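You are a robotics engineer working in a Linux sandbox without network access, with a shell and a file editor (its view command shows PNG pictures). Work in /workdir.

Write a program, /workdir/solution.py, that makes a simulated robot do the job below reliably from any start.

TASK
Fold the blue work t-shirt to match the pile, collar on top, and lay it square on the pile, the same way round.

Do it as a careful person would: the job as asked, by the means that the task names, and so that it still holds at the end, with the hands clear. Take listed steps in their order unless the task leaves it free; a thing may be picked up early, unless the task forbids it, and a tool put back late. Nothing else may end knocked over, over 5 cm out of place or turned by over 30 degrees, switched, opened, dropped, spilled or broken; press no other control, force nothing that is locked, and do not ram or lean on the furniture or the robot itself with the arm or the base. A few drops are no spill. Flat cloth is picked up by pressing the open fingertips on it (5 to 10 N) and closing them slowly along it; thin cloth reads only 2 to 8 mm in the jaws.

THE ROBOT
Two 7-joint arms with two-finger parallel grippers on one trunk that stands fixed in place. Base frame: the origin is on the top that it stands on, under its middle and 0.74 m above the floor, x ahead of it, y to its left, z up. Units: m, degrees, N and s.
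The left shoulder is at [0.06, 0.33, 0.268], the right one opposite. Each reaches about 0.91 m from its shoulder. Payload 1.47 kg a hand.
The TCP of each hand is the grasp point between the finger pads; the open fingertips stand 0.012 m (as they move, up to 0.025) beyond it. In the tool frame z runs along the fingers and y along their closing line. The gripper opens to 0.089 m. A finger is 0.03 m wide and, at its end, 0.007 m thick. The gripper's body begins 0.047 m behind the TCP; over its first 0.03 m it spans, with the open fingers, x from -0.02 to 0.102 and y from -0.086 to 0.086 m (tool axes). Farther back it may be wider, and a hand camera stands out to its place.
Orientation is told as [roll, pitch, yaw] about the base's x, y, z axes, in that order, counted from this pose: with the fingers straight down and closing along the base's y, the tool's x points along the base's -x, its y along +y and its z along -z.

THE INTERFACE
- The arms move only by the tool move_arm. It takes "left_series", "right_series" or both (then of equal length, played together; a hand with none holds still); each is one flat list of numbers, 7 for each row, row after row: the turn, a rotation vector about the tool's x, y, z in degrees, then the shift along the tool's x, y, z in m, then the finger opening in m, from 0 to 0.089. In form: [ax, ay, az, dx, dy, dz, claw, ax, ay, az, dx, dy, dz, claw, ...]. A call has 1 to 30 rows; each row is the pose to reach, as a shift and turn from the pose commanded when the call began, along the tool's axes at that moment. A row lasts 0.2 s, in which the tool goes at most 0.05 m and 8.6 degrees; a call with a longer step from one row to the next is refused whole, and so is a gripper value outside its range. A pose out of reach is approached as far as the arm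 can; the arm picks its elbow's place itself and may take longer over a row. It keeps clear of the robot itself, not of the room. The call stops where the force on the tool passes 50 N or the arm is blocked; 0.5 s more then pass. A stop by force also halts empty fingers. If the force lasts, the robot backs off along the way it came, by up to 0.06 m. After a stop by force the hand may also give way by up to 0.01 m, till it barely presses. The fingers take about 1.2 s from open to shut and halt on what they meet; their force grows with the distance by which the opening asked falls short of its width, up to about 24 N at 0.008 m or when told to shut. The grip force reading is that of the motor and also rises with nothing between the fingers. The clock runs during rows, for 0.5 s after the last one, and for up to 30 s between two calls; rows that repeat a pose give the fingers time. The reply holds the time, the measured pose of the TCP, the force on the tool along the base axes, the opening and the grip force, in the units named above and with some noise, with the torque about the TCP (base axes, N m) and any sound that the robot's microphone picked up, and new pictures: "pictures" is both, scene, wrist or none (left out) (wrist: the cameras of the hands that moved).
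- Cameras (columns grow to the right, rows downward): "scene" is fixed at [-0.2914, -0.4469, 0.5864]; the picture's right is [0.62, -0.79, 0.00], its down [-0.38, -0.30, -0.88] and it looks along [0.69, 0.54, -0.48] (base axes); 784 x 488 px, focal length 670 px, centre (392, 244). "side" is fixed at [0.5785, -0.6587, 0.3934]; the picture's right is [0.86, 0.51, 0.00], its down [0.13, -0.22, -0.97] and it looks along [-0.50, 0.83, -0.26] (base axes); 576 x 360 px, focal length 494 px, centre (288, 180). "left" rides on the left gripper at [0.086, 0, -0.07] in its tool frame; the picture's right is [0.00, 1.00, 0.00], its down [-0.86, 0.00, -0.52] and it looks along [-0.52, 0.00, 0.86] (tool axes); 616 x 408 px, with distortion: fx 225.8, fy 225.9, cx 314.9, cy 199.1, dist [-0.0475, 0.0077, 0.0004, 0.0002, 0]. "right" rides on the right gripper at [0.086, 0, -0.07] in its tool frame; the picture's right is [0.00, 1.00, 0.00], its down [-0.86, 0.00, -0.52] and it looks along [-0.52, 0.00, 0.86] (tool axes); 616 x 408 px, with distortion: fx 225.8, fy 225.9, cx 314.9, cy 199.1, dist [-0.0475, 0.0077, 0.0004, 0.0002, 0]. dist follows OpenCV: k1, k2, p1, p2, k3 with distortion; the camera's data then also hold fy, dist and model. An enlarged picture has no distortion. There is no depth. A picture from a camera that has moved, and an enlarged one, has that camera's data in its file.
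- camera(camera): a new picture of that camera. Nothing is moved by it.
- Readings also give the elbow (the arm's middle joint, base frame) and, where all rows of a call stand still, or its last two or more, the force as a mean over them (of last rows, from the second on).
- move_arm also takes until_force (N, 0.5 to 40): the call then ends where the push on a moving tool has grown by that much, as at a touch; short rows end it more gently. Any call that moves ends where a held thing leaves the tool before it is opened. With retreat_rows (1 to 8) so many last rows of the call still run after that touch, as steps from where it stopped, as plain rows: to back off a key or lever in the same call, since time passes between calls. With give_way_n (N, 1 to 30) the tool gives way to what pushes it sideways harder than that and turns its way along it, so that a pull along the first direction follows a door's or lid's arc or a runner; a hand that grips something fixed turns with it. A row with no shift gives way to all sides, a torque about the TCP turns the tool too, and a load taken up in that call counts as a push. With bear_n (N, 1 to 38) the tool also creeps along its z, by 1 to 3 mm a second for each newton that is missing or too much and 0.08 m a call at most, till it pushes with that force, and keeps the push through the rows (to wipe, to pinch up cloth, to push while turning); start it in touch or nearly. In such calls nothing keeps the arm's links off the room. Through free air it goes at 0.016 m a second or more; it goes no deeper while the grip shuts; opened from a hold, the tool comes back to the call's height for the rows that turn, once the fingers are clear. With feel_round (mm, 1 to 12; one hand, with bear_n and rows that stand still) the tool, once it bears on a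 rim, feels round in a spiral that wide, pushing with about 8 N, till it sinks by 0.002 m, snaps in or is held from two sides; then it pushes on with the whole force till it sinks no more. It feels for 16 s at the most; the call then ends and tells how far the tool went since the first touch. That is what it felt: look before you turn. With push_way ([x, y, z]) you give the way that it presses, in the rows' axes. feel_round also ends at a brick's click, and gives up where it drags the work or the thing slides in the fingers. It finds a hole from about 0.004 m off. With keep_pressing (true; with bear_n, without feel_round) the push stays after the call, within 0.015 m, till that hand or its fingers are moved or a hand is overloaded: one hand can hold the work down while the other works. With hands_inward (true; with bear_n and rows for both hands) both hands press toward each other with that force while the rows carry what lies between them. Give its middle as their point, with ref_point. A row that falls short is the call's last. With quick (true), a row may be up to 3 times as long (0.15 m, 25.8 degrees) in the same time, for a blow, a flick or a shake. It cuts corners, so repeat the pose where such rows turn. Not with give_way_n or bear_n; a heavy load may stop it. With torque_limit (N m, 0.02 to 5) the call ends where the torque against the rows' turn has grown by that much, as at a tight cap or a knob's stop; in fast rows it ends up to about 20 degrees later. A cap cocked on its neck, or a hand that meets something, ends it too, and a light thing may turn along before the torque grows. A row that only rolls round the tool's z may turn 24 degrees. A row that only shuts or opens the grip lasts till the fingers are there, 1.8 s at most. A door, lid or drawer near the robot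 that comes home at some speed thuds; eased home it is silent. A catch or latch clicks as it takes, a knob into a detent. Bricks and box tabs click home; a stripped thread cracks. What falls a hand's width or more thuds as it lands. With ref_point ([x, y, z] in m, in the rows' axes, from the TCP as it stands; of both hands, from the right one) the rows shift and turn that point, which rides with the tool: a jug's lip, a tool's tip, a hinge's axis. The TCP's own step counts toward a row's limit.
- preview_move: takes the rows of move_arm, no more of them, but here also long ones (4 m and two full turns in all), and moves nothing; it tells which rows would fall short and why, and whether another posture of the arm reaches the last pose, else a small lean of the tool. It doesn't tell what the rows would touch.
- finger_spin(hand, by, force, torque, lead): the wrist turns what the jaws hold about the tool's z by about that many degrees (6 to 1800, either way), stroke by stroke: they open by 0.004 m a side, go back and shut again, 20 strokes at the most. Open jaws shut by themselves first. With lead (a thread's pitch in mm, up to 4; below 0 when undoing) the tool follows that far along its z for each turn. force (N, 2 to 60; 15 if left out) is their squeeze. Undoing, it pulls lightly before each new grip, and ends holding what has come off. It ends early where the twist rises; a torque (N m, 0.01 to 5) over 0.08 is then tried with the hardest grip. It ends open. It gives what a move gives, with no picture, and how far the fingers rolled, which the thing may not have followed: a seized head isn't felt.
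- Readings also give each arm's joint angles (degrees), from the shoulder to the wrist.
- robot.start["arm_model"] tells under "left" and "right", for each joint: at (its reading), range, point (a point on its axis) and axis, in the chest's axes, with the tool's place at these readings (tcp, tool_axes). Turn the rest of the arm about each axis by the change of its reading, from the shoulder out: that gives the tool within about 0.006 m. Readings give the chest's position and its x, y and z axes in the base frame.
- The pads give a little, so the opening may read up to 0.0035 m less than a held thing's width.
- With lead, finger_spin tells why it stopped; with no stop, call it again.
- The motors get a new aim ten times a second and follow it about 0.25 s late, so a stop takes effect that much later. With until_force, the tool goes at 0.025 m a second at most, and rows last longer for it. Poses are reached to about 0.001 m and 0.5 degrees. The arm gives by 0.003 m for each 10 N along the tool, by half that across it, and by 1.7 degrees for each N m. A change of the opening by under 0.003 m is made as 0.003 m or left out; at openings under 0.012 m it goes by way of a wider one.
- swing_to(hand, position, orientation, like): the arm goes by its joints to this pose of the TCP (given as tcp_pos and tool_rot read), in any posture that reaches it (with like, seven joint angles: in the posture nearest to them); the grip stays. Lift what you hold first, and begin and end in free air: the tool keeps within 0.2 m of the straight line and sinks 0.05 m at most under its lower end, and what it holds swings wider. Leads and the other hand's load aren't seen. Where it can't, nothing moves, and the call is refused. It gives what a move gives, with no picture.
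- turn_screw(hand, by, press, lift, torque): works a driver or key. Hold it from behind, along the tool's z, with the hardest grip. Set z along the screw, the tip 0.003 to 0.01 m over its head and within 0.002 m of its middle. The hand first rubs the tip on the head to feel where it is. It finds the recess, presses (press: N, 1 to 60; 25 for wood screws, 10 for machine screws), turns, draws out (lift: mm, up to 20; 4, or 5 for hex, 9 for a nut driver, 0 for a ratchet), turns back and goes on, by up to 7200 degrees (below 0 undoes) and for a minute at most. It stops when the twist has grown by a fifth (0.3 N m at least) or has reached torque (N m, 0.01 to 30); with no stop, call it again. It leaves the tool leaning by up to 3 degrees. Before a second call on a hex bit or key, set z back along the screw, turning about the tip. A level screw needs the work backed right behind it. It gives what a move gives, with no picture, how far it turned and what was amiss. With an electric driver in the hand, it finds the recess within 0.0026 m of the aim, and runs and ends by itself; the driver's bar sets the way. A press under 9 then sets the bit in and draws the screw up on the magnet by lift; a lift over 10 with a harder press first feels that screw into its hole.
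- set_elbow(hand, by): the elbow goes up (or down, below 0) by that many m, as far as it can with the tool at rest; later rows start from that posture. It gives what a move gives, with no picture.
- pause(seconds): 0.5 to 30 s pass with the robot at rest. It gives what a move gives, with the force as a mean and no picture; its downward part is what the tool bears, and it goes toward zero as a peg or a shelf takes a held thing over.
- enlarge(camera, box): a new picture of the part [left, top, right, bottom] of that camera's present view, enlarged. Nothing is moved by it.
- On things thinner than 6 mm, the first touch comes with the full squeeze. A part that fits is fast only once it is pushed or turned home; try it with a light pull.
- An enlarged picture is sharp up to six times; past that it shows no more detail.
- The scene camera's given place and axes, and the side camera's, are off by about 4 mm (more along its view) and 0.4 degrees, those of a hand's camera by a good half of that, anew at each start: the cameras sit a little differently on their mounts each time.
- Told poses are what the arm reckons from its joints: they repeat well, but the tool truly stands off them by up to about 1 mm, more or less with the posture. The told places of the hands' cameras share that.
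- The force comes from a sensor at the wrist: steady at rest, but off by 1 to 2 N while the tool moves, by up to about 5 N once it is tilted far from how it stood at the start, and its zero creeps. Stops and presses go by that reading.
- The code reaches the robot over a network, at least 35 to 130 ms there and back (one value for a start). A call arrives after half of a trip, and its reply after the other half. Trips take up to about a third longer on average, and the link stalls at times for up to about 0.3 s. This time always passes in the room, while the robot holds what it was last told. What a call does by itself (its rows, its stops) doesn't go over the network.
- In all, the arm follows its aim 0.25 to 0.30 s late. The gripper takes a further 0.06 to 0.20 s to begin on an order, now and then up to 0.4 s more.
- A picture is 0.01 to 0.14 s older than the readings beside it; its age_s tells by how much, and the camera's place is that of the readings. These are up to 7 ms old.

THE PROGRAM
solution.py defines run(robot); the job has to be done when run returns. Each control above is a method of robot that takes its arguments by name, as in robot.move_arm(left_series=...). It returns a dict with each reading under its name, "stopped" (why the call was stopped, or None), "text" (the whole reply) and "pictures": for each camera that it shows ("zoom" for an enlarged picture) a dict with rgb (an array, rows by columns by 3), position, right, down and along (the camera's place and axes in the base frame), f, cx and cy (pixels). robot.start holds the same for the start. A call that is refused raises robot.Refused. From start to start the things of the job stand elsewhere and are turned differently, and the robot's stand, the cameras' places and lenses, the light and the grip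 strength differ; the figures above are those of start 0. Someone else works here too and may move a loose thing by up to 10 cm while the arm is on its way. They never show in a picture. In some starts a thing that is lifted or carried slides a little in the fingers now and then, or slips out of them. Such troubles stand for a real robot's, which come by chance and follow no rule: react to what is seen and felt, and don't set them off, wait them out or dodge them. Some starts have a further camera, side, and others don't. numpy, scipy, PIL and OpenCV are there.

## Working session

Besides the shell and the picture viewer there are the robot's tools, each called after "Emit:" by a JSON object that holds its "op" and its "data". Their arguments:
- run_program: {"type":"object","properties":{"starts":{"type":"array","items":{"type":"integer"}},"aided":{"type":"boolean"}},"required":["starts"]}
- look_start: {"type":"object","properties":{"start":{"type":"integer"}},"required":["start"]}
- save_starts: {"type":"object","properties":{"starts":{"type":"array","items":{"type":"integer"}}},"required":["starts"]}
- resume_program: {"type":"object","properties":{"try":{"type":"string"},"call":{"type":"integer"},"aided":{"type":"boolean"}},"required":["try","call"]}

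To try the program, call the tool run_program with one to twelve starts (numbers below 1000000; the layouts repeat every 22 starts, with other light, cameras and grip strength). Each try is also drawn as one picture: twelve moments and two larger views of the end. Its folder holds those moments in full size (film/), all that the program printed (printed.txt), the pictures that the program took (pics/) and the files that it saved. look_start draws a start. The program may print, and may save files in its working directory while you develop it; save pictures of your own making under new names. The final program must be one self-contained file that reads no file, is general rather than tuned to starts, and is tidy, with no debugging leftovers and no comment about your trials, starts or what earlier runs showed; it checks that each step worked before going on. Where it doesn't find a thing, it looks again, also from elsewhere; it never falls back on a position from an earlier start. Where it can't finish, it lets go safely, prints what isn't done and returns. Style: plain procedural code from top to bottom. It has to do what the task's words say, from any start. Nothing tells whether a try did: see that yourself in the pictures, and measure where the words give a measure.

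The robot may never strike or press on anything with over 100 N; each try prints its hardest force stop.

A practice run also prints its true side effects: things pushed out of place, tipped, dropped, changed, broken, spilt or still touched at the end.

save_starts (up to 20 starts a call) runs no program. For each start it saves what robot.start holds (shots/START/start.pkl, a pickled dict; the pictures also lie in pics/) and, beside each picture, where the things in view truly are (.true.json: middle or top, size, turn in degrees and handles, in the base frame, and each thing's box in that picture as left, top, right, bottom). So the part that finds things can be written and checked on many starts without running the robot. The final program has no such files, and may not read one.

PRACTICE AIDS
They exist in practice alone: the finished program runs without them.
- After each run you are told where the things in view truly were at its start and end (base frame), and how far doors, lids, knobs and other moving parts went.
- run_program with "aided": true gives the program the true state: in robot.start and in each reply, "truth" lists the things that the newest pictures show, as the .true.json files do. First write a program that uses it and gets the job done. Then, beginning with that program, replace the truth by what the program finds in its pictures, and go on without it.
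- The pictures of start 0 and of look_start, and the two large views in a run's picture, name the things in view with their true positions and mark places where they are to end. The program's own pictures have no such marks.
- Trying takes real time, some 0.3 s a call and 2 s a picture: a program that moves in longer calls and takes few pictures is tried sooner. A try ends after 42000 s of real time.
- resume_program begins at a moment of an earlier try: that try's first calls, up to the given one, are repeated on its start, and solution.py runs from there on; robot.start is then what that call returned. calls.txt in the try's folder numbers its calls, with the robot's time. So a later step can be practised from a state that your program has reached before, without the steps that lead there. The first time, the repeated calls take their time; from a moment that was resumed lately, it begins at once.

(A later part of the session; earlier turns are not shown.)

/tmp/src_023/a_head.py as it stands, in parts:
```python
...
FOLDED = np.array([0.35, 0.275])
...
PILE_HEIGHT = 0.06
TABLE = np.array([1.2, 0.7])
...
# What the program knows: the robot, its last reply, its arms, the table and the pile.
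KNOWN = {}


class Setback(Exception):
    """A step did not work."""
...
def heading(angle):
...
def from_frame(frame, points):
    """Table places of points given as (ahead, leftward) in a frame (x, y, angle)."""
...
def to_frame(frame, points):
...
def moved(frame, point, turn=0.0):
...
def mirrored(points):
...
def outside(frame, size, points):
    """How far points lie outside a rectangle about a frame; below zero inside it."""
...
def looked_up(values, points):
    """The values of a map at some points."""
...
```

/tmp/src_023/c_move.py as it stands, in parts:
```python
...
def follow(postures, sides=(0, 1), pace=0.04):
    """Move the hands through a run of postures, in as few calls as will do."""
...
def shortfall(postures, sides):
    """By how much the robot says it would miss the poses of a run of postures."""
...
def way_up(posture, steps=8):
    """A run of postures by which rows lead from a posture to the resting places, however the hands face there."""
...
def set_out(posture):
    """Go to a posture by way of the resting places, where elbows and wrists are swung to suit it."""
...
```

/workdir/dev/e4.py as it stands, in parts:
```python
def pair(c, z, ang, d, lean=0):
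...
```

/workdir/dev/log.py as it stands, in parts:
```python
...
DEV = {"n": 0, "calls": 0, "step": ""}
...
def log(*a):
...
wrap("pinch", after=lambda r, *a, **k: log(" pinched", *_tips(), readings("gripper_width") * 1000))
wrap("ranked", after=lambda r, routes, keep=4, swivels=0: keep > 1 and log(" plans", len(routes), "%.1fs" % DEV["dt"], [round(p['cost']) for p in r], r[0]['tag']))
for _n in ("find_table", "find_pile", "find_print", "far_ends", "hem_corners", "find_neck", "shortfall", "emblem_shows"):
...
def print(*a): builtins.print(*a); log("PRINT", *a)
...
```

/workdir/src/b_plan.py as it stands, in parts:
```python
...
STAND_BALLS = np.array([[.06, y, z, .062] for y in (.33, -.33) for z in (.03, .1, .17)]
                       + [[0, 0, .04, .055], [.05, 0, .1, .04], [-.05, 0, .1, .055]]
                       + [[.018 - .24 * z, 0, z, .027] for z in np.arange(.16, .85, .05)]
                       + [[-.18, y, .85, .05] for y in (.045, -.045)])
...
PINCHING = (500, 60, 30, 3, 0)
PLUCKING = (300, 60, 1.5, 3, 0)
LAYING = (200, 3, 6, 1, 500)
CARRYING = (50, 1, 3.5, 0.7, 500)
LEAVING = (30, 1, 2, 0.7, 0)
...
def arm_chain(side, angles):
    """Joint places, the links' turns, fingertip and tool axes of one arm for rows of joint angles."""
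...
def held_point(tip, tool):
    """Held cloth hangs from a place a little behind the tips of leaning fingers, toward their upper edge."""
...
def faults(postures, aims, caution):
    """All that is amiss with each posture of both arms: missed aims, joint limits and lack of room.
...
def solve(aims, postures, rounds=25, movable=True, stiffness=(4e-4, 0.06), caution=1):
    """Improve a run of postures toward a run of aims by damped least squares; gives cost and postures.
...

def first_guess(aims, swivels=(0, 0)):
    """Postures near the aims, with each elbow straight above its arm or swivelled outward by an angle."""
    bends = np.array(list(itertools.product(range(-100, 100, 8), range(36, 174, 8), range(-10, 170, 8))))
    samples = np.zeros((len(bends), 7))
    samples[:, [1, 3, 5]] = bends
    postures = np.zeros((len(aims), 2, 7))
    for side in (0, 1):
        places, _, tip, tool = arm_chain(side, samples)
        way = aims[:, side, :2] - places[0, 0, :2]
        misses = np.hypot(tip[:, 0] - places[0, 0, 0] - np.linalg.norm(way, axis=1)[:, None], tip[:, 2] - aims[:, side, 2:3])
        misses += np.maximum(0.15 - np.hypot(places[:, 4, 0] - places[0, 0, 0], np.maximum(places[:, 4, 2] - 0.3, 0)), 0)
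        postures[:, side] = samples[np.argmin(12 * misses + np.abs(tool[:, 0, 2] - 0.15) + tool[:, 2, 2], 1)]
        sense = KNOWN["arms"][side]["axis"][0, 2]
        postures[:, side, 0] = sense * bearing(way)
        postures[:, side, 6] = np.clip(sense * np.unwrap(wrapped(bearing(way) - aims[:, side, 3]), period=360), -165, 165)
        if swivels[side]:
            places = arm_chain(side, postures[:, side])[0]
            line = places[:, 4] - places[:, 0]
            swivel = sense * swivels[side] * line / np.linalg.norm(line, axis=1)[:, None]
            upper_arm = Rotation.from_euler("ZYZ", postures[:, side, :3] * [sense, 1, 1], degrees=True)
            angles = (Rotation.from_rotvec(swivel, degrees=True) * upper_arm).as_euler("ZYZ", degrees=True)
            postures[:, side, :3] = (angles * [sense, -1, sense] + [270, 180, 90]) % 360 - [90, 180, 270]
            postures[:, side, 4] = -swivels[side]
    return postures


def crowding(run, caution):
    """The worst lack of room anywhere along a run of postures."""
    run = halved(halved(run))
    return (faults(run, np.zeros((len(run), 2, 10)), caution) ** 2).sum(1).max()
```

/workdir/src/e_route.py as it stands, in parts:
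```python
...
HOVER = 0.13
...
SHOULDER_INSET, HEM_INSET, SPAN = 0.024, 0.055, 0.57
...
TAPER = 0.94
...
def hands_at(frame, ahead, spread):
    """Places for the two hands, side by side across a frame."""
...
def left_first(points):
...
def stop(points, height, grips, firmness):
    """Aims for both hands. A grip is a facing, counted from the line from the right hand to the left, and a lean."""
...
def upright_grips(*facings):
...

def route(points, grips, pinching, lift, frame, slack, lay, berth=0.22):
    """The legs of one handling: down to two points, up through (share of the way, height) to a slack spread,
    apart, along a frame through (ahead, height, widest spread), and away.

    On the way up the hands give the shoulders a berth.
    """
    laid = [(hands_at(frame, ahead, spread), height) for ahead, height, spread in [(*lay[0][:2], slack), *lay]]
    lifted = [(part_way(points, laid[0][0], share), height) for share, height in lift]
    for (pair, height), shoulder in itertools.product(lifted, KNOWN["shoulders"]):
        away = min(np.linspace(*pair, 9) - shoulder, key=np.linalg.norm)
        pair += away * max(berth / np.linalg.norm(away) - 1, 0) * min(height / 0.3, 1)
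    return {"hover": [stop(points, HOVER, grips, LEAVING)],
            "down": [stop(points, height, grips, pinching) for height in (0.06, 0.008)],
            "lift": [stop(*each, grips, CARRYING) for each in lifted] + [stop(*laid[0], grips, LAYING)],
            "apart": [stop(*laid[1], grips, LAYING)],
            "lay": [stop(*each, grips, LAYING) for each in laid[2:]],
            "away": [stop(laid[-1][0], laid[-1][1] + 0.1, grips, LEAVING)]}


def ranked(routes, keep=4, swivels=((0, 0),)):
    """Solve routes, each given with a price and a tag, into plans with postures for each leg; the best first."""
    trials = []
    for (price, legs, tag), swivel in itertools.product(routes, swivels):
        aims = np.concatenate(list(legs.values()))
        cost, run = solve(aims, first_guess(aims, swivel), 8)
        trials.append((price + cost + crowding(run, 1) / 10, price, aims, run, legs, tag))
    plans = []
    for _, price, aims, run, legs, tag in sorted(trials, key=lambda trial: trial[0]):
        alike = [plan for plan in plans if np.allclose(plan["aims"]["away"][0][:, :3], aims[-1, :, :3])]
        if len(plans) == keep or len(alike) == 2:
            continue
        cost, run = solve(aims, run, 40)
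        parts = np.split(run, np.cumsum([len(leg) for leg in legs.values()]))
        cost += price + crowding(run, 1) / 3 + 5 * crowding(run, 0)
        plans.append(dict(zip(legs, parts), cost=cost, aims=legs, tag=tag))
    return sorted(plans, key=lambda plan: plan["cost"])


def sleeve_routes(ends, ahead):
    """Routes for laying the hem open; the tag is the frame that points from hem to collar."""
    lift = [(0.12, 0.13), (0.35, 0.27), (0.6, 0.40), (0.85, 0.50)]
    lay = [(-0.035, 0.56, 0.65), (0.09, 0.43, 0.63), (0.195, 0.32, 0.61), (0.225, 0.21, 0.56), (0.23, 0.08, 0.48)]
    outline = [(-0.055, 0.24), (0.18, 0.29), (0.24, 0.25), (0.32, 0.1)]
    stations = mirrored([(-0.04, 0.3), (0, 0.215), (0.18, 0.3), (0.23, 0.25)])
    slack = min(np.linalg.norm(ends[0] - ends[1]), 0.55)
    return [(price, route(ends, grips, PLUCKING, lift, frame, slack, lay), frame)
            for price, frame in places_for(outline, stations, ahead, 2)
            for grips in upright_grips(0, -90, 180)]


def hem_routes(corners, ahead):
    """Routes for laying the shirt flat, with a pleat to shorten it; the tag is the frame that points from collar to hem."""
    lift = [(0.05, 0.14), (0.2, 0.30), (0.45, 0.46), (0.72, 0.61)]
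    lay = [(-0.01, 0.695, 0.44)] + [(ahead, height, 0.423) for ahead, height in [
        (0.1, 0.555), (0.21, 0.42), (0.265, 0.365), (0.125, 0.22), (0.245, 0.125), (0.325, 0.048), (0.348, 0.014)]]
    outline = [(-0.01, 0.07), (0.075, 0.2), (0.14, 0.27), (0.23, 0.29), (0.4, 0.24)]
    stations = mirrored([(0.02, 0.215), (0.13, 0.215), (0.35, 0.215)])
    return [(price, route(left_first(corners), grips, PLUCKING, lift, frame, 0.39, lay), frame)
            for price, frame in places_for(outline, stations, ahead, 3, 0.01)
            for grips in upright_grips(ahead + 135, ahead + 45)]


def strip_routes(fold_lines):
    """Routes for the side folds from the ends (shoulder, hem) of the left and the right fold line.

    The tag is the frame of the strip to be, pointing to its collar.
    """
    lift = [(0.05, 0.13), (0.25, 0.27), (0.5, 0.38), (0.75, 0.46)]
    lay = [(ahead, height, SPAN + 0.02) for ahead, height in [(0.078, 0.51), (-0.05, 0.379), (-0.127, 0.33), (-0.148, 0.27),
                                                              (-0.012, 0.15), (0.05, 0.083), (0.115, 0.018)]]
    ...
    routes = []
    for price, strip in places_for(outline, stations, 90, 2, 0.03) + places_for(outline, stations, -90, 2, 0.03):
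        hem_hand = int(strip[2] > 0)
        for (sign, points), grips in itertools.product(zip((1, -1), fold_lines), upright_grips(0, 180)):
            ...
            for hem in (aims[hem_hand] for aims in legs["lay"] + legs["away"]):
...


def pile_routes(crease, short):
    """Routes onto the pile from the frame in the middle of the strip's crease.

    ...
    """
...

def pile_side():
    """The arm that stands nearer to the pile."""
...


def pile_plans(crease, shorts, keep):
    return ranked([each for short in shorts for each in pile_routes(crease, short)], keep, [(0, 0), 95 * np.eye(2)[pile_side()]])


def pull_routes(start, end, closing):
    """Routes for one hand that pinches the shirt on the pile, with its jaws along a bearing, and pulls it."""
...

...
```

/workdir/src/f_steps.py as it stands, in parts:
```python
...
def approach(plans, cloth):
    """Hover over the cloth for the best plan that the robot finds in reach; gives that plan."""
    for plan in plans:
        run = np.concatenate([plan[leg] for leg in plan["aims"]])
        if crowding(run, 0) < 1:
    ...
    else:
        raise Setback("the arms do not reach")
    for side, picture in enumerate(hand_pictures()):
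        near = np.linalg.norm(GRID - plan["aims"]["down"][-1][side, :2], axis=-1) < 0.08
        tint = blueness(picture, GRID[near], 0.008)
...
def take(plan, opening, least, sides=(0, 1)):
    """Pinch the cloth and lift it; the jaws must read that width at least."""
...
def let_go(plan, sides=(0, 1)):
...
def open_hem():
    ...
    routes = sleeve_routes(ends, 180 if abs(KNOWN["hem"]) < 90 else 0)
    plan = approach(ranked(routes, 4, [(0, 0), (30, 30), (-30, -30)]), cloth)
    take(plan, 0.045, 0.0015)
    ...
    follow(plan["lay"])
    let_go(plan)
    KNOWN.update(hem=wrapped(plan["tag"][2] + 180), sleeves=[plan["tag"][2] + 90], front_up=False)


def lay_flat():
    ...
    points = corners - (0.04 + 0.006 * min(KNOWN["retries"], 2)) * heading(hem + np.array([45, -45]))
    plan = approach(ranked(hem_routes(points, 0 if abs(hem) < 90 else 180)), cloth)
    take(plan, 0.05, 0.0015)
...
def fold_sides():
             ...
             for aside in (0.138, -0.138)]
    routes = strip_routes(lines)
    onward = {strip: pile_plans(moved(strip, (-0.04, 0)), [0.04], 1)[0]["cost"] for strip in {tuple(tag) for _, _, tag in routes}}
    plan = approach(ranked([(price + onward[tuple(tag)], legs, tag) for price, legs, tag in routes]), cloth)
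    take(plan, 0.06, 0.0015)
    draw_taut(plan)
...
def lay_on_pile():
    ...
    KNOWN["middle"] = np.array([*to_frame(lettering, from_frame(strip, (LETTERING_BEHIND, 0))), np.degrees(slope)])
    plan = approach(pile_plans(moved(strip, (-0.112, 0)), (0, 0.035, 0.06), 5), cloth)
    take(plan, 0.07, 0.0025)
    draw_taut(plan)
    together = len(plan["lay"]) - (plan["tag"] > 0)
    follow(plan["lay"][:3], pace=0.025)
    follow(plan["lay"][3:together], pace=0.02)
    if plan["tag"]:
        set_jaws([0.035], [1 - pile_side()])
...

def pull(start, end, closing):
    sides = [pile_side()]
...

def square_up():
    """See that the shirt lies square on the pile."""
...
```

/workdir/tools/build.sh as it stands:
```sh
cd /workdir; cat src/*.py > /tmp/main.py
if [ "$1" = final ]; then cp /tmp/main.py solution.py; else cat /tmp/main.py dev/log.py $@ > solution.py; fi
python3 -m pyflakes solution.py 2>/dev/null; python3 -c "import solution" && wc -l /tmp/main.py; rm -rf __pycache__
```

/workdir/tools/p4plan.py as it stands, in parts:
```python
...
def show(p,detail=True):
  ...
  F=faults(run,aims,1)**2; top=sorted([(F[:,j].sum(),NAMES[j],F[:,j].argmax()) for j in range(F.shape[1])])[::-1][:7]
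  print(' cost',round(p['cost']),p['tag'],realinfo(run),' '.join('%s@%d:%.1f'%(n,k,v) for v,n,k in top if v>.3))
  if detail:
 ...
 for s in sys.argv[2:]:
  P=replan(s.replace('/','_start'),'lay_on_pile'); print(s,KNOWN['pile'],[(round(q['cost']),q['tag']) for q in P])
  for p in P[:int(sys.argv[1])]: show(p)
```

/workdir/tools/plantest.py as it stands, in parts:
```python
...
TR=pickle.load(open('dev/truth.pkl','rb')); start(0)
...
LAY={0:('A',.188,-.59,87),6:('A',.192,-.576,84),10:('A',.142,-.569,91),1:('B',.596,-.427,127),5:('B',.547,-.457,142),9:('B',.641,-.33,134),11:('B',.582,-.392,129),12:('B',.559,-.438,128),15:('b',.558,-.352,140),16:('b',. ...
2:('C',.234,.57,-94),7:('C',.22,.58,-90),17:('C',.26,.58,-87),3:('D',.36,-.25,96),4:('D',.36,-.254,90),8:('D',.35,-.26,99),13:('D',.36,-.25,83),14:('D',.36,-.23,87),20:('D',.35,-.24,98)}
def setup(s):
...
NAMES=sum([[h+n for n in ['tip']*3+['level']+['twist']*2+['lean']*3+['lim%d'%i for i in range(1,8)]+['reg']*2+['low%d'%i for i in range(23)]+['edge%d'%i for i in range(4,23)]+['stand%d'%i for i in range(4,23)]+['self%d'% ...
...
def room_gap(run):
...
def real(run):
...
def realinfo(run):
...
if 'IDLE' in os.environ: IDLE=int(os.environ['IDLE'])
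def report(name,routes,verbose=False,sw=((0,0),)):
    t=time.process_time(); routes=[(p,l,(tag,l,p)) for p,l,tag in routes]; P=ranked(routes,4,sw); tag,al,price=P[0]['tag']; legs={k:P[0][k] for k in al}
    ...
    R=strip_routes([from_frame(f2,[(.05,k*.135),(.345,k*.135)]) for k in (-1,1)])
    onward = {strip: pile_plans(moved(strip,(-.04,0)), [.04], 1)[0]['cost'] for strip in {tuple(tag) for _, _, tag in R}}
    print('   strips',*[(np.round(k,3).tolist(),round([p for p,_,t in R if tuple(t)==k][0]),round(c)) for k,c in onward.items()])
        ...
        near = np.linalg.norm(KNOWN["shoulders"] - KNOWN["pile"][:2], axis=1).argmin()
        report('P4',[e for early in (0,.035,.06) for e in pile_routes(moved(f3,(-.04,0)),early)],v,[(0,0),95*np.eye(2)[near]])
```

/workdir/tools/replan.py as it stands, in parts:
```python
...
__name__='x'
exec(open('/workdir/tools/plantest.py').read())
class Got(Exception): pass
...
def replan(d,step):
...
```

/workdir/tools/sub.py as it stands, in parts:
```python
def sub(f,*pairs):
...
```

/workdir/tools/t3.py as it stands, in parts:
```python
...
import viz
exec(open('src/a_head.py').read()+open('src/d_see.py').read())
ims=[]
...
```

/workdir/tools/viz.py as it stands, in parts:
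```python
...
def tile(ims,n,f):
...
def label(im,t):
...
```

View /workdir/view/a.jpg

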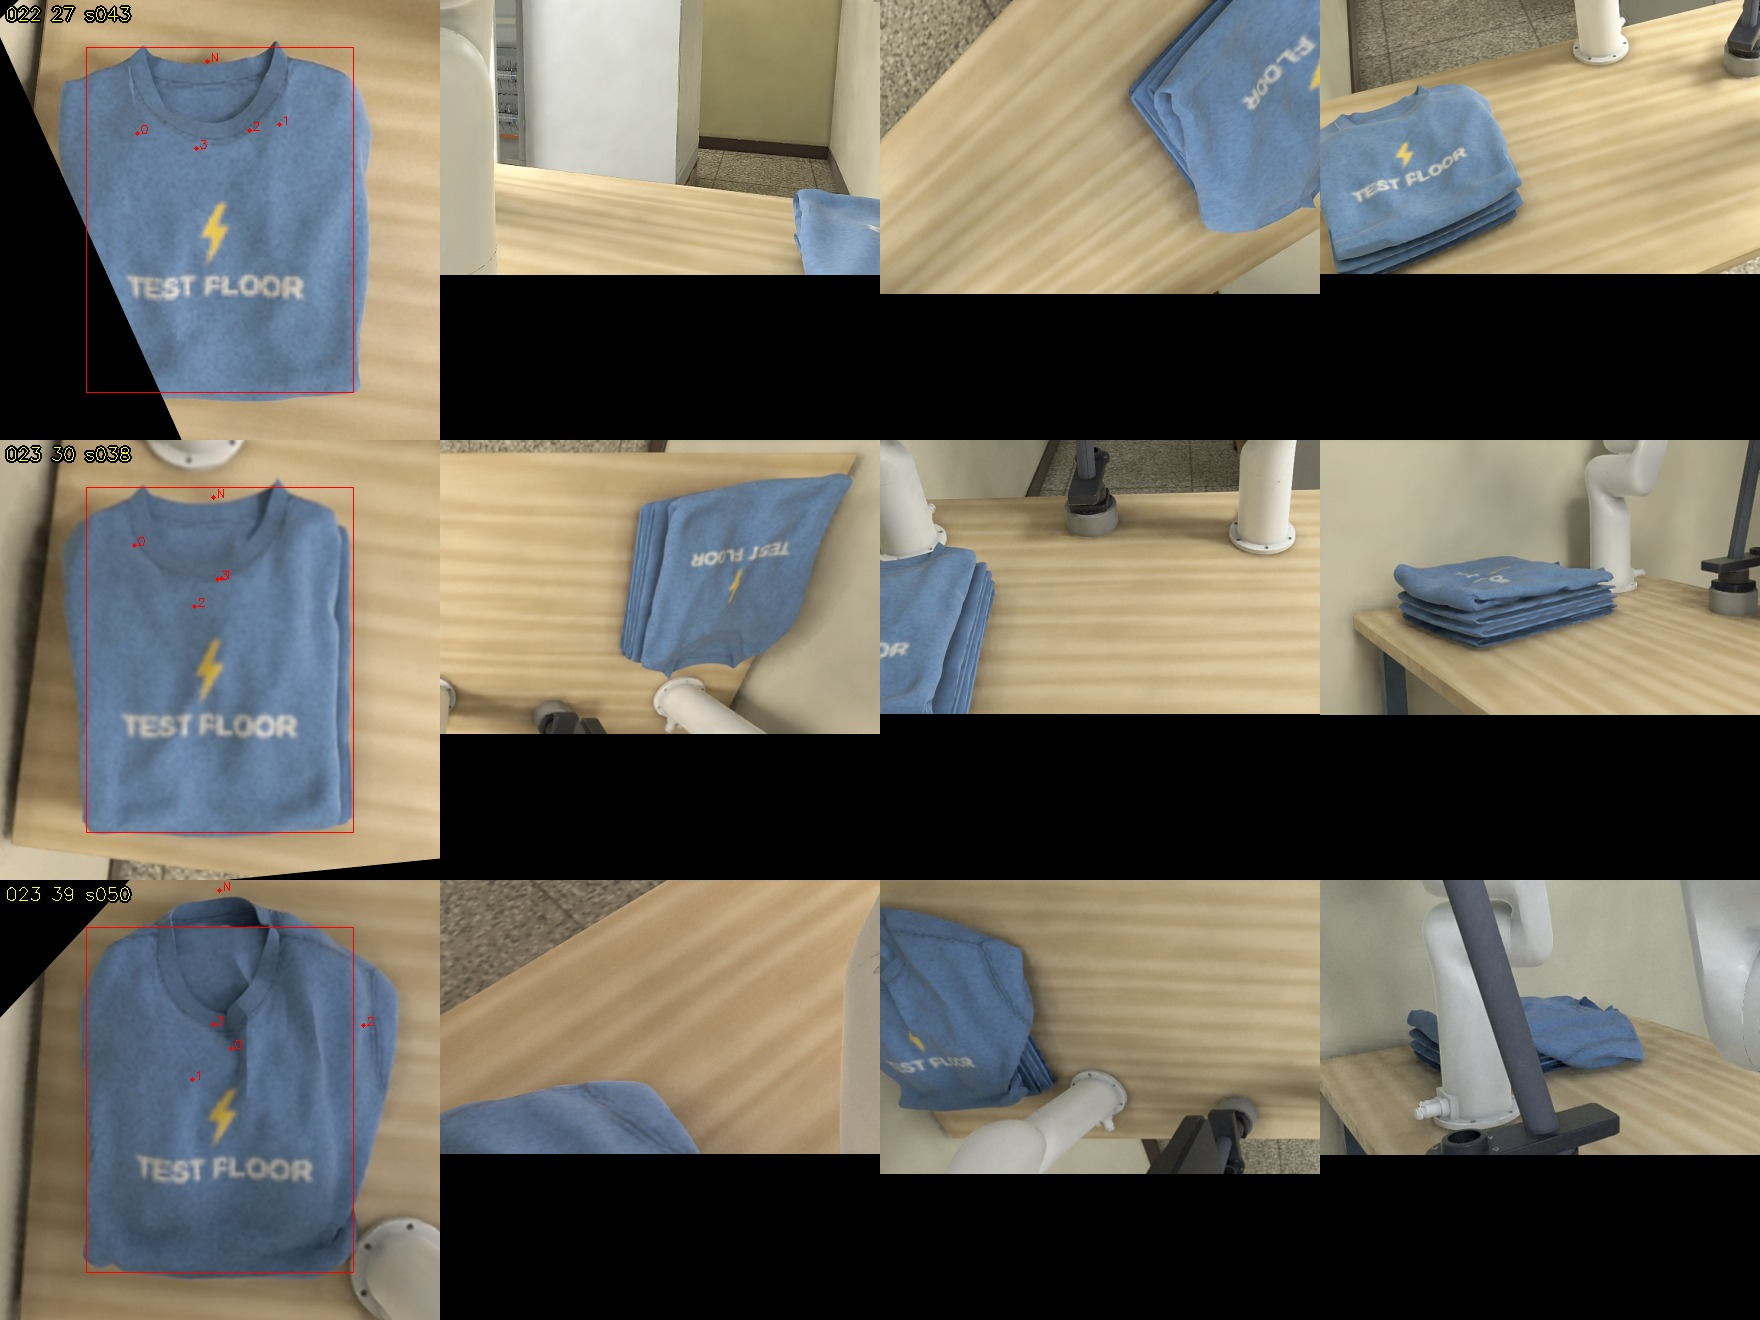

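```bash
cd /workdir && cat > /tmp/ed.py <<'E'
exec(open('tools/sub.py').read())
sub('e_route.py',
('def pile_routes','def pile_side'),
'''def pile_routes(crease):
    """Routes onto the pile from the frame in the middle of the strip's crease.

    The hand that comes from afar pinches with the lean that it needs over the pile, so that it
    does not twist the cloth.
    """
    pile, far = KNOWN["pile"], 1 - pile_side()
    shoulder = to_frame(pile, KNOWN["shoulders"][far])
    reach = np.hypot(shoulder[0] - 0.215, abs(shoulder[1]) - 0.085)
    asides = np.sign(shoulder[1]) * np.where(np.arange(2) == far, np.interp(reach, (0.84, 0.9), (0.082, 0.092)), -0.078)
    frame, spread = moved(pile, (0, asides.mean()), 180), np.ptp(asides)
    first = -np.clip(shoulder[0] + np.sqrt(max(0.9 ** 2 - (shoulder[1] - asides[far]) ** 2, 0)), 0.15, 0.2)
    lift = [(0, 0.2), (0.08, 0.37), (0.28, 0.425), (0.48, 0.425), (0.67, 0.425), (0.84, 0.425)]
    lay = [(ahead, PILE_HEIGHT + height, spread + 0.01) for ahead, height in
           [(first, 0.355), (first + 0.025, 0.315), (-0.11, 0.27), (-0.03, 0.21), (0.04, 0.15),
            (0.08, 0.1), (0.11, 0.06), (0.133, 0.04), (0.152, 0.025)]]
    lean = np.interp(reach, (0.65, 0.845), (0, 45))
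    choices = [[(180 * (1 - far), lean)] if side == far and lean > 12 else [(0, 0), (180, 0)] for side in (0, 1)]
    points = from_frame(crease, np.c_[[0, 0], asides])
    return [(0, route(points, grips, PINCHING, lift, frame, spread - 0.01, lay, (0.26, 0.16)), frame)
            for grips in itertools.product(*choices)]


''',
('def pile_plans','def pull_routes'),
'''def pile_plans(crease, keep):
    return ranked(pile_routes(crease), keep, np.outer((0, 40, 70, 100), np.eye(2)[pile_side()]))


''',
'slack, lay, berth=0.22):','slack, lay, berths=(0.22, 0.22)):',
'On the way up the hands give the shoulders a berth.',"On the way up each shoulder is given a berth by its own hand and by the other.",
('    for (pair, height), shoulder in','    return {"hover"'),
'''    for (pair, height), side in itertools.product(lifted, (0, 1)):
        ways = np.linspace(pair[side], pair[1 - side], 9) - KNOWN["shoulders"][side]
        lacks = np.linspace(*berths, 9) / np.linalg.norm(ways, axis=1) - 1
        pair += ways[lacks.argmax()] * max(lacks.max(), 0) * min(height / 0.3, 1)
''',
'solve(aims, first_guess(aims, swivel), 8)','solve(aims, tracked(aims, first_guess(aims[:1], swivel)[0]), 6)')
sub('b_plan.py','def crowding(','''def tracked(aims, posture):
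    """Postures for a run of aims, each found from the one before, and the first from a posture near it."""
    run = [solve(aims[[0, 0]], np.array([posture] * 2), 6)[1][0]]
    for step in zip(aims, aims[1:]):
        run.append(solve(np.array(step), np.array([run[-1]] * 2), 4, [[False], [True]])[1][1])
    return np.array(run)


def crowding(''')
sub('f_steps.py','[0.04], 1)[0]["cost"]','1)[0]["cost"]','(0, 0.035, 0.06), 5)','4)',
('    together = len','    let_go(plan)\n\n\ndef find_pack'),
'''    follow(plan["lay"][:3], pace=0.025)
    follow(plan["lay"][3:], pace=0.02)
''')
sub('tools/plantest.py',' [.04], 1)',' 1)',"[e for early in (0,.035,.06) for e in pile_routes(moved(f3,(-.04,0)),early)],v,[(0,0),95*np.eye(2)[near]])","pile_routes(moved(f3,(-.04,0))),v,np.outer((0,40,70,100),np.eye(2)[near]))")
sub('tools/p4plan.py',"(round(q['cost']),q['tag'])","round(q['cost'])","p['tag'],real","real")
E
python3 /tmp/ed.py; cat > /tmp/s.py <<'E'
exec(open('tools/p4plan.py').read())
def pile_plans(crease,keep):
    near=pile_side()
    for _,legs,_ in pile_routes(crease):
        aims=np.concatenate(list(legs.values())); o=[]
        for sw in (-30,0,40,70,100):
            s=sw*np.eye(2)[near]; t=time.process_time()
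            g=tracked(aims,first_guess(aims[:1],s)[0]); t=time.process_time()-t
            for G in g,first_guess(aims,s):
                c0,r=solve(aims,G,6); c,r=solve(aims,r,30); o.append('%4d>%-4d'%(min(c0,999),min(999,c+crowding(r,1)/3+5*crowding(r,0))))
            o.append('|')
        print('  ',*o,'%.1fs'%t)
    return []
for s in sys.argv[1:]: print(s); replan(s.replace('/','_start'),'lay_on_pile')
E
(python3 /tmp/s.py 023/24 022/29 023/39 023/32 023/30 & python3 /tmp/s.py 022/22 022/27 022/50 023/37 022/25 > /tmp/o2; wait; cat /tmp/o2)
```

```text
023/24
    999>999   999>999  |  372>386   999>999  |  379>390   148>122  |  161>129   190>140  |  487>467   999>999  | 0.9s
    999>999   999>999  |  361>375   999>999  |  388>392   264>251  |  436>450   184>165  |  251>245   999>999  | 0.8s
022/29
    190>112   999>999  |  719>709   999>286  |  544>469   631>466  |  553>462   893>356  |  601>460   999>447  | 0.7s
    999>999   999>999  |  106>59    450>171  |  730>699   183>36   |   98>63    705>549  |   88>63    572>61   | 0.5s
023/39
    543>467   999>999  |  397>330   989>371  |  999>850   745>480  |  499>426   635>415  |  510>424   999>999  | 0.8s
    657>449   999>999  |   56>29    133>33   |  999>999   138>61   |  111>98    290>86   |  111>96    999>999  | 0.8s
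023/32
     39>27    999>999  |  103>42    999>999  |  999>999   445>999  |  999>999   558>999  |  843>861   999>159  | 0.5s
    999>999   999>999  |  815>805   999>999  |  999>999   999>459  |  999>999   999>389  |  999>999   999>505  | 0.8s
023/30
    666>790   999>858  |   92>64     66>65   |  942>928   865>850  |  984>915   999>873  |  992>887   999>999  | 0.6s
    666>822   999>896  |   52>11     18>10   |  695>844   886>869  |  690>841   999>914  |  687>833   999>999  | 0.6s
    679>804   999>860  |  114>135   149>151  |  947>919   993>869  |  691>822   999>875  |  688>821   999>999  | 0.7s
    670>833   999>959  |   16>11     17>10   |  701>864   913>882  |  701>863   999>893  |  701>845   999>999  | 0.6s
022/22
    999>749   999>999  |   91>18    999>999  |  150>125   467>19   |  692>590   179>26   |  999>999   999>17   | 0.7s
    492>475   999>999  |  649>614   999>999  |  660>546   680>512  |  635>543   652>450  |  653>542   999>329  | 0.7s
022/27
    119>45    999>999  |   72>46     91>29   |  145>67    381>25   |   66>49    109>31   |   70>50    133>26   | 0.7s
    198>128   999>999  |  387>314   999>352  |  172>126   769>405  |  525>385   761>377  |  952>886   999>808  | 0.5s
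022/50
    999>999   999>999  |  109>44    999>963  |  149>125   274>62   |  122>144   761>15   |  127>151   584>16   | 0.5s
     29>24    878>999  |   21>12    999>984  |  130>160   162>220  |   24>15     62>15   |   21>15    308>15   | 0.6s
023/37
     10>6     918>999  |   12>6      41>6    |   37>32    156>14   |   20>12    186>18   |   15>12    999>999  | 0.5s
     16>6     764>999  |   12>7      16>6    |   17>14     38>15   |   19>13    999>12   |   15>12    999>999  | 0.7s
022/25
    999>999   999>937  |   94>58     62>54   |  726>884   999>915  |  717>887   999>895  |  999>999   999>999  | 0.8s
    746>909   999>996  |   56>11     13>9    |  732>909   999>995  |  728>911   999>924  |  737>913   999>999  | 0.5s
    734>888   999>957  |  131>135   144>135  |  758>904   999>947  |  753>891   999>956  |  749>888   999>999  | 1.0s
    749>914   999>993  |   28>11     15>10   |  754>940   999>956  |  755>937   999>942  |  755>939   999>999  | 0.8s
```

```bash
cd /workdir && cat > /tmp/s.py <<'E'
exec(open('tools/p4plan.py').read())
def total(c,r): return c+crowding(r,1)/3+5*crowding(r,0)
def pile_plans(crease,keep):
    near=pile_side(); rng=np.random.default_rng(0); out=[]
    for _,legs,_ in pile_routes(crease):
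        aims=np.concatenate(list(legs.values()))
        for k in (2,len(aims)-2):
          S=[]
          for n in range(30):
            A=aims[[k,k]]; g=first_guess(A); g[:,near]+=rng.normal(0,1,7)*[40,20,60,10,70,40,60]; g[:,1-near]+=rng.normal(0,1,7)*[10,10,30,5,30,20,30]
            c,q=solve(A,g,15); S.append((c,q[0]))
          S.sort(key=lambda s:s[0]); o=[]
          for c,q in S[:20:2]:
            G=np.r_[tracked(aims[k::-1],q)[:0:-1],tracked(aims[k:],q)]
            c0,r=solve(aims,G,6); c,r=solve(aims,r,25); o.append('%3d>%-3d'%(min(c0,999),min(999,total(c,r)))); out.append((total(c,r),r))
          print('  ',k,*o)
    out.sort(key=lambda s:s[0])
    for c,r in out[:4]: print(round(c),r[2,near].round(),r[9,near].round(),r[-2,near].round(),r[-2,1-near].round())
    return []
for s in sys.argv[1:]: print(s); replan(s.replace('/','_start'),'lay_on_pile')
E
(python3 /tmp/s.py 023/24 022/29 & python3 /tmp/s.py 022/22 023/32 > /tmp/o2; wait; cat /tmp/o2)
```

```text
023/24
   2 376>388 379>390 999>999 369>385 526>526 447>421 377>387 367>384 999>999 999>999
   18 128>117 231>155 200>128 999>990 202>223 999>999 111>114 104>97  103>69  999>999
   2 364>380 371>384 364>379 367>381 390>397 389>392  53>46   52>45  999>999 392>407
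   18 187>127 444>382 999>883 999>964 999>999 106>78  999>891 999>882 999>999 999>999
45 [  40.   31.   -5.  108.    5.   42. -154.] [  12.   -6.  -43.   89.  -13.   88. -127.] [   1.   -9.  -80.  139.  -24.   60. -157.] [ 62.  87.  68.  35. -18.  48. -26.]
47 [  42.   32.   -7.  107.    7.   43. -156.] [  13.   -4.  -46.   87.  -10.   90. -129.] [   1.   -9.  -80.  139.  -24.   60. -157.] [ 65.  83.  53.  35.   3.  47. -32.]
69 [ 21.  33.  16. 106. -10.  45.  36.] [-15.  -6. -18.  91. -11.  86.  51.] [-34. -30. -56. 158. -48.  39.  34.] [ 60. 102. 105.  35. -48.  52. -21.]
78 [ 38.  47.   5.  80. 164. -43.  45.] [  6.  10. -35.  76. 159. -70.  55.] [  1. -14. -71. 144. 134. -30.  51.] [ 70.  78.  28.  35.  37.  50. -43.]
022/29
   2 716>705 589>500 643>521 234>171 678>520 262>168 544>532 313>179 682>459  85>81 
   18 208>76  410>119 197>119 250>70  168>121 195>136 999>686 999>969 999>999 999>999
   2  68>45   50>38   55>40  157>132  73>51  999>999  90>54   97>64  999>999  86>47 
   18  37>36  159>121 147>127 151>93  308>238 999>999 999>999 999>999 999>999 999>999
37 [ 21.  13.  23. 139.  -1.  36.  35.] [  14.  -10.  -43.   94.  -23.   83. -116.] [  -2.  -31.  -81.  140.  -37.   68. -144.] [ 66.  78.  41.  35.  11.  54. -32.]
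39 [ 11.  13.  33. 140.  -6.  35.  39.] [  13.  -15.  -36.  103.  -36.   79. -107.] [  -1.  -31.  -81.  139.  -37.   69. -143.] [ 71.  76.  24.  35.  31.  56. -38.]
40 [ 12.  13.  32. 140.  -6.  34.  39.] [  13.  -18.  -33.  108.  -44.   76. -101.] [  -0.  -31.  -81.  139.  -38.   69. -142.] [ 72.  75.  21.  35.  34.  56. -39.]
46 [ 28.  11.  16. 140.   1.  34.  34.] [  40.  -21.  -58.   96.  -36.   87. -106.] [  17.  -37.  -87.  135.  -50.   83. -125.] [ 71.  76.  24.  35.  32.  56. -38.]
022/22
   2  18>15   21>16   23>16  596>607  74>64   42>33  298>183 567>543 114>122 670>627
   18  46>19   41>18   24>18   30>17   43>56   25>18  491>168  25>18   23>18   20>19 
   2 625>507 369>341 582>385 618>543 595>621 605>552 571>545 601>508 603>547 610>589
   18  25>19   26>19   29>19   64>19  487>717  48>18   48>18   22>18   54>18  999>999
15 [ 28.  -6.  12. 162.  11.  30.  30.] [  38.  -80.  -24.   89.  -58.  156. -110.] [  62. -108.  -67.  123.  -94.  121.  -87.] [ 67.  79.  11.  35.  31.  18. -55.]
16 [ 29.  -7.  12. 162.  11.  29.  31.] [  38.  -81.  -23.   89.  -59.  157. -110.] [  63. -108.  -66.  123.  -94.  122.  -87.] [ 69.  78.   6.  35.  42.  18. -60.]
16 [ -5.  -9.  47. 161.  21.  31.  23.] [  18.  -59.  -50.   84.  -42.  141. -132.] [ 50. -68. -86. 124. -67.  81. -94.] [ 65.  79.  16.  35.  23.  18. -50.]
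17 [-46. -59.  88. 153.  70.  74. -14.] [ -51.  -52.  -26.  123.  -30.   85. -160.] [ -29.    5.  -22.  133.   -1.   41. -138.] [ 63.  80.  23.  35.  10.  18. -44.]
023/32
   2  99>42   90>43  126>130 158>130 999>999 999>999 999>999 999>999 999>999 999>905
   18 114>278  84>321  77>176  94>227 114>346 999>999 263>224 105>346 118>369 186>142
   2 846>807 837>814 814>805 896>805 999>999 820>810 803>706 798>704 999>999 999>999
   18 267>282 279>279 281>281 309>283 321>240 319>336 297>280 999>999 999>999 999>999
43 [ 33.  19.  28. 132.  -3.  34.  68.] [  50.  -89.    0.   93.  -69.  170. -109.] [  64. -108.  -66.  131.  -96.  135.  -84.] [ 80.  66. -14.  50.  41.  30. -41.]
43 [ 34.  19.  27. 132.  -2.  35.  67.] [  49.  -86.   -6.   88.  -66.  171. -107.] [  64. -108.  -66.  130.  -95.  135.  -85.] [ 78.  64.  -8.  56.  47.  21. -50.]
131 [ 31.  19.  30. 132.  -5.  34.  69.] [  50.  -89.    0.   93.  -69.  170. -109.] [  64. -108.  -67.  131.  -97.  136.  -84.] [  51.   75.   56.   59.   61.  -12. -116.]
131 [ 31.  19.  30. 132.  -5.  34.  69.] [  50.  -89.    0.   93.  -69.  170. -108.] [  64. -108.  -67.  131.  -97.  136.  -84.] [  58.   68.   37.   60.   62.   -4. -100.]
```

```bash
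cd /workdir && grep -E "wall|plans" runs/023_start30/log.txt runs/023_start23/log.txt | cut -c1-150; cat runs/023_start30/calls.txt | cut -c1-60 | awk 'NR%4==0' | head -40
```

```text
runs/023_start30/log.txt:[0 0] == survey () wall 0
runs/023_start30/log.txt:[12 22] == open_hem () wall 34
runs/023_start30/log.txt:[15 24]  plans 18 12.6s [9, 10, 14, 15] [  0.466   0.248 175.   ]
runs/023_start30/log.txt:[31 74] == lay_flat () wall 982
runs/023_start30/log.txt:[36 83]  plans 8 6.0s [13, 14, 17, 19] [0.154 0.296 0.   ]
runs/023_start30/log.txt:[55 136] == fold_sides () wall 2015
runs/023_start30/log.txt:[60 149]  plans 32 12.3s [41, 41, 71, 71] [   0.346    0.242 -110.   ]
runs/023_start30/log.txt:[79 214] == lay_on_pile () wall 2546
runs/023_start30/log.txt:[87 229]  plans 12 14.3s [11, 12, 27, 28, 35] 0
runs/023_start30/log.txt:[106 285] == square_up () wall 3697
runs/023_start30/log.txt:[119 301] END wall 3720
runs/023_start23/log.txt:[0 0] == survey () wall 0
runs/023_start23/log.txt:[12 23] == open_hem () wall 33
runs/023_start23/log.txt:[17 30]  plans 9 7.2s [24, 29] [  0.436   0.05  220.   ]
runs/023_start23/log.txt:[33 72] == lay_flat () wall 873
runs/023_start23/log.txt:[38 82]  plans 8 6.3s [17, 20, 21, 25] [ 0.19  -0.178 40.   ]
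runs/023_start23/log.txt:[57 132] == fold_sides () wall 1981
runs/023_start23/log.txt:[62 143]  plans 32 13.7s [61, 62, 69, 70] [  0.274  -0.052 -75.   ]
runs/023_start23/log.txt:[81 209] == lay_on_pile () wall 2607
runs/023_start23/log.txt:[91 232]  plans 6 10.1s [12, 16, 29, 32, 37] 0
runs/023_start23/log.txt:[110 284] == square_up () wall 3775
runs/023_start23/log.txt:[124 303] END wall 3803
4 7.6 s camera
8 10.9 s camera
12 21.6 s camera
16 41.8 s swing_to
20 48.2 s camera
24 59.9 s move_arm
28 67.4 s camera
32 78.5 s move_arm
36 83.0 s camera
40 105.2 s preview_move
44 115.7 s move_arm
48 125.9 s camera
52 129.2 s camera
56 140.3 s move_arm
60 149.3 s camera
64 190.6 s preview_move
68 196.4 s move_arm
72 205.1 s camera
76 208.0 s camera
80 218.2 s move_arm
84 226.6 s camera
88 246.6 s swing_to
92 255.6 s camera
96 264.4 s move_arm
100 275.4 s camera
104 282.3 s move_arm
108 293.8 s swing_to
112 301.4 s camera
116 301.7 s camera
```

```bash
cd /workdir && cat > /tmp/ed.py <<'E'
exec(open('tools/sub.py').read())
sub('b_plan.py','def first_guess(aims, swivels=(0, 0)):','def first_guess(aims):',
'with each elbow straight above its arm or swivelled outward by an angle.','with each elbow straight above its arm.',
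('        if swivels[side]:','    return postures\n\n\ndef tracked'),'')
sub('e_route.py',
('def ranked','def sleeve_routes'),
'''def solved(route, guess, rounds):
    """A route made into a plan, with a cost and with postures for each leg, improved from a guess at them."""
    cost, run = solve(np.concatenate(list(route["aims"].values())), guess, rounds)
    legs = np.split(run, np.cumsum([len(aims) for aims in route["aims"].values()]))
    cost += route["price"] + crowding(run, 1) / 3 + 5 * crowding(run, 0)
    return dict(route, **dict(zip(route["aims"], legs)), run=run, cost=cost)


def ranked(routes, tries, keep=4):
    """The best plans for some routes, each of which has a price; the best first.

    Each further try takes one of the better plans and begins it with one arm held differently.
    """
    def distinct(plans):
        kept = []
        for plan in sorted(plans, key=lambda plan: plan["cost"]):
            if all(np.abs(plan["run"] - other["run"]).max() > 30 for other in kept):
                kept.append(plan)
        return kept

    plans = distinct(solved(each, first_guess(np.concatenate(list(each["aims"].values()))), 8) for each in routes)
    for _ in range(tries):
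        plan = plans[(RANDOM.geometric(0.25) - 1) % len(plans)]
        aims, side = np.concatenate(list(plan["aims"].values())), RANDOM.integers(2)
        posture = plan["run"][0].copy()
        posture[side] = first_guess(aims[:1])[0, side] + RANDOM.normal(0, [25, 10, 40, 5, 30, 15, 30])
        plans = distinct(plans + [solved(plan, tracked(aims, posture), 8)])
    return distinct(solved(plan, plan["run"], 40) for plan in plans[:keep])


''',
('def route(','    laid = ['),
'''def route(price, points, grips, pinching, lift, frame, slack, lay, berths=(0.22, 0.22)):
    """The aims for the legs of one handling: down to two points, up through (share of the way, height)
    to a slack spread, apart, along a frame through (ahead, height, widest spread), and away.

    On the way up each shoulder is given a berth by its own hand and by the other.
    """
''',
('    return {"hover": [stop(points','\n\ndef solved'),
'''    legs = {"hover": [stop(points, HOVER, grips, LEAVING)],
            "down": [stop(points, height, grips, pinching) for height in (0.06, 0.008)],
            "lift": [stop(*each, grips, CARRYING) for each in lifted] + [stop(*laid[0], grips, LAYING)],
            "apart": [stop(*laid[1], grips, LAYING)],
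            "lay": [stop(*each, grips, LAYING) for each in laid[2:]],
            "away": [stop(laid[-1][0], laid[-1][1] + 0.1, grips, LEAVING)]}
    return {"price": price, "frame": frame, "aims": legs}
''',
'; the tag is the frame that points from hem to collar','; their frames point from hem to collar',
'(price, route(ends, grips, PLUCKING, lift, frame, slack, lay), frame)','route(price, ends, grips, PLUCKING, lift, frame, slack, lay)',
'; the tag is the frame that points from collar to hem','; their frames point from collar to hem',
'(price, route(left_first(corners), grips, PLUCKING, lift, frame, 0.39, lay), frame)','route(price, left_first(corners), grips, PLUCKING, lift, frame, 0.39, lay)',
'''fold line.

    The tag is the frame of the strip to be, pointing to its collar.
    """''','''fold line."""''',
('        hem_hand = int','def pile_routes'),
'''        price += onward_cost(moved(strip, (-0.04, 0)))
        hem_hand = int(strip[2] > 0)
        for (sign, line), grips in itertools.product(zip((1, -1), fold_lines), upright_grips(0, 180)):
            points, frame = line if hem_hand else line[::-1], moved(strip, (0, 0), 90 * sign)
            routes.append(route(price, points, grips, PINCHING, lift, frame, SPAN - 0.04, lay))
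            for hem in (aims[hem_hand] for leg in ("lay", "away") for aims in routes[-1]["aims"][leg]):
                hem[:3] = *from_frame(strip, to_frame(strip, hem) * [1, TAPER]), hem[2] * TAPER
    return routes


''',
'(0, route(points, grips, PINCHING, lift, frame, spread - 0.01, lay, (0.26, 0.16)), frame)','route(0, points, grips, PINCHING, lift, frame, spread - 0.01, lay, (0.26, 0.16))',
('def pile_plans',''),
'''def onward_cost(crease):
    """How hard it would be to bring a strip with that crease over the pile."""
    routes = [dict(each, aims={leg: each["aims"][leg] for leg in ("hover", "down", "lift")}) for each in pile_routes(crease)]
    return ranked(routes, 12, 2)[0]["cost"]
''')
sub('a_head.py','KNOWN = {}\n','KNOWN = {}\nRANDOM = np.random.default_rng(0)\n')
sub('f_steps.py',
('        run = np.concatenate([plan[leg] for leg in plan["aims"]])','                break\n    else:\n        raise Setback("the arms'),
'''        if crowding(plan["run"], 0) < 1:
            set_out(plan["run"][0])
            if shortfall(plan["run"][1:], (0, 1)) < 0.003:
''',
'ranked(routes, 4, [(0, 0), (30, 30), (-30, -30)])','ranked(routes, 30)',
'plan["tag"]','plan["frame"]',
'0 if abs(hem) < 90 else 180)), cloth)','0 if abs(hem) < 90 else 180), 15), cloth)',
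('    routes = strip_routes(lines)','    take(plan, 0.06'),'    plan = approach(ranked(strip_routes(lines), 30), cloth)\n',
'pile_plans(moved(strip, (-0.112, 0)), 4)','ranked(pile_routes(moved(strip, (-0.112, 0))), 60)',
('def pull(','def square_up'),'')
sub('dev/log.py',"""lambda r, routes, keep=4, swivels=0: keep > 1 and log(" plans", len(routes), "%.1fs" % DEV["dt"], [round(p['cost']) for p in r], r[0]['tag']))""",
"""lambda r, routes, tries, keep=4: keep > 2 and log(" plans", len(routes), "%.1fs" % DEV["dt"], [round(p['cost']) for p in r], "price %.0f" % r[0]['price'], r[0]['frame']))""")
sub('tools/plantest.py',('def report',''),
'''def report(name,routes,tries,verbose=False):
    t=time.process_time(); P=ranked(routes,tries); p=P[0]; run=p['run']; aims=np.concatenate(list(p['aims'].values())); F=faults(run,aims,1)**2
    top=sorted([(F[:,j].sum(),NAMES[j],F[:,j].argmax()) for j in range(F.shape[1])])[::-1][:4]
    err=max(np.linalg.norm(held_point(*arm_chain(i,run[:,i])[2:])-aims[:,i,:3],axis=1)[aims[:,i,5]>=100].max() for i in (0,1))
    W=[way_up(p[k][0]) for k in ('hover','away')]
    print(' ',name,'%.0fs'%(time.process_time()-t),[round(p['cost']) for p in P],'price %.0f'%p['price'],p['frame'],'err %.3f'%err,realinfo(run),' '.join('%s@%d:%.0f'%(n,k,v) for v,n,k in top if v>2),
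          *['WAY '+realinfo(w) for w in (W[0][::-1],W[1]) if crowding(real(w),.3)>.2 or min(room_gap(real(w))[:2])<.015],flush=True)
    if verbose: print(np.c_[run[:,0],run[:,1],F.sum(1)].round().astype(int))
    return p
def strip_of(p,flat):
    f=p['frame']; sh=np.argmin(to_frame(flat,p['aims']['hover'][0])[:,0]); return moved(f,(0,0),90*np.sign(to_frame(f,p['aims']['away'][0][sh])[1]))
if __name__=='__main__':
  for s in map(int,sys.argv[2].split(',')):
    setup(s); print(s,LAY[s]); w=sys.argv[1]; v='v' in w
    oc=np.array(TR[s]['blue work t-shirt'][s]['own_corners'])[2:,:2]; ends=left_first(oc+(oc[::-1]-oc)*.04)
    R=sleeve_routes(ends,180 if abs(KNOWN['pile'][2])>90 else 0); f1=(report('P1',R,30,v) if '1' in w else R[0])['frame']
    R=hem_routes(hands_at(f1,.02,.425),0 if heading(KNOWN['pile'][2])[0]<0 else 180)
    f2=(report('P2',R,15,v) if '2' in w else R[0])['frame']
    if not set(w)&set('34'): continue
    oc_=[]; _oc=globals().get('_oc',onward_cost); onward_cost=lambda c:(oc_.append((c,_oc(c))),oc_[-1][1])[1]
    R=strip_routes([from_frame(f2,[(.05,k*.138),(.32,k*.13)]) for k in (-1,1)])
    print('   strips',*[(c.round(2).tolist(),round(r['price']-o),round(o)) for (c,o),r in zip(oc_,R[::8])])
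    p=report('P3',R,30,v)
    if '4' in w: report('P4',pile_routes(moved(strip_of(p,f2),(-.04,0))),60,v)
''')
E
python3 /tmp/ed.py; (python3 tools/p4plan.py 0 023/24 022/29 023/39 023/32 & python3 tools/plantest.py 34 15,16 > /tmp/o2; wait; cat /tmp/o2)
```

```text
023/24 [ 0.223  0.578 -5.581] [59, 60]
022/29 [0.222 0.58  1.287] [37]
023/39 [0.254 0.572 4.388] [26, 36, 36]
023/32 [   0.139   -0.573 -179.59 ] [32, 42]
15 ('b', 0.558, -0.352, 140)
   strips ([0.25, -0.22, 85.0], 36, 21) ([0.25, -0.16, -95.0], 33, 6) ([0.23, 0.02, -70.0], 37, 17)
  P3 41s [57, 57] price 39 [ 0.25  -0.202 -5.   ] err 0.005 dq 3 hard 0.0 0.249 0.096 body 0.016 arms 0.036 Rlevel@11:3
  P4 59s [8, 8, 12] price 0 [ 0.556 -0.35  50.   ] err 0.000 dq 1 hard 0.0 0.069 0.212 body 0.025 arms 0.020 
16 ('b', 0.528, -0.394, 124)
   strips ([0.33, -0.01, 125.0], 30, 40) ([0.29, 0.05, -55.0], 22, 5)
  P3 30s [45, 46] price 27 [ 0.316  0.02  35.   ] err 0.002 dq 2 hard 0.0 0.341 0.212 body 0.008 arms 0.041 
  P4 61s [6, 6, 7] price 0 [ 0.527 -0.392 34.   ] err 0.000 dq 2 hard 0.0 0.037 0.266 body 0.033 arms 0.018 
```

```bash
cd /workdir && cat > tools/draw.py <<'E'
__name__='x'
exec(open('tools/plantest.py').read())
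ims=[]; _pf=places_for
def places_for(outline,stations,ahead,count,overhang=0.):
    r=_pf(outline,stations,ahead,count,overhang)
    for c,f in r:
        col=[(255,0,0),(0,160,0),(0,0,255),(200,0,200),(0,150,150),(0,0,0)][len(seen)%6]; seen.append(c)
        cv2.polylines(im,[cv2.convexHull(px(from_frame(f,mirrored(outline))))],True,col,1); cv2.putText(im,'%.0f a%d'%(c,f[2]),(5,25+15*len(seen)),0,.45,col,1)
    return r
px=lambda q:np.int32((np.array([.95,.85])-q)/.004)[...,::-1].copy()
onward_cost=lambda c:0
for s in map(int,sys.argv[2].split(',')):
    setup(s); U=np.stack(np.meshgrid(np.arange(.95,-.45,-.004),np.arange(.85,-.9,-.004),indexing='ij'),-1)
    im=np.full(U.shape[:2]+(3,),120,np.uint8); im[looked_up(KNOWN['space'],U)>0]=170; im[outside(KNOWN['table'],TABLE,U)<0]=(240,220,170); im[outside(KNOWN['pile'],FOLDED,U)<0]=(90,130,200)
    for x,y,z,r in STAND_BALLS[STAND_BALLS[:,2]<.15]: im[np.linalg.norm(U-(x,y),axis=-1)<r]=(255,255,255)
    seen=[]; back=heading(KNOWN['pile'][2])[0]<0; two=np.array([[.3,.3],[.3,-.3]])
    if '1' in sys.argv[1]: sleeve_routes(two,180*back)
    if '2' in sys.argv[1]: hem_routes(two,180*(not back))
    if '3' in sys.argv[1]: strip_routes([two,two])
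    ims.append(viz.label(im,s))
viz.tile(ims,4,'view/a.jpg')
E
python3 tools/draw.py 3 15,16,1,5,10,2,3,14
```

```text
(no output)
```

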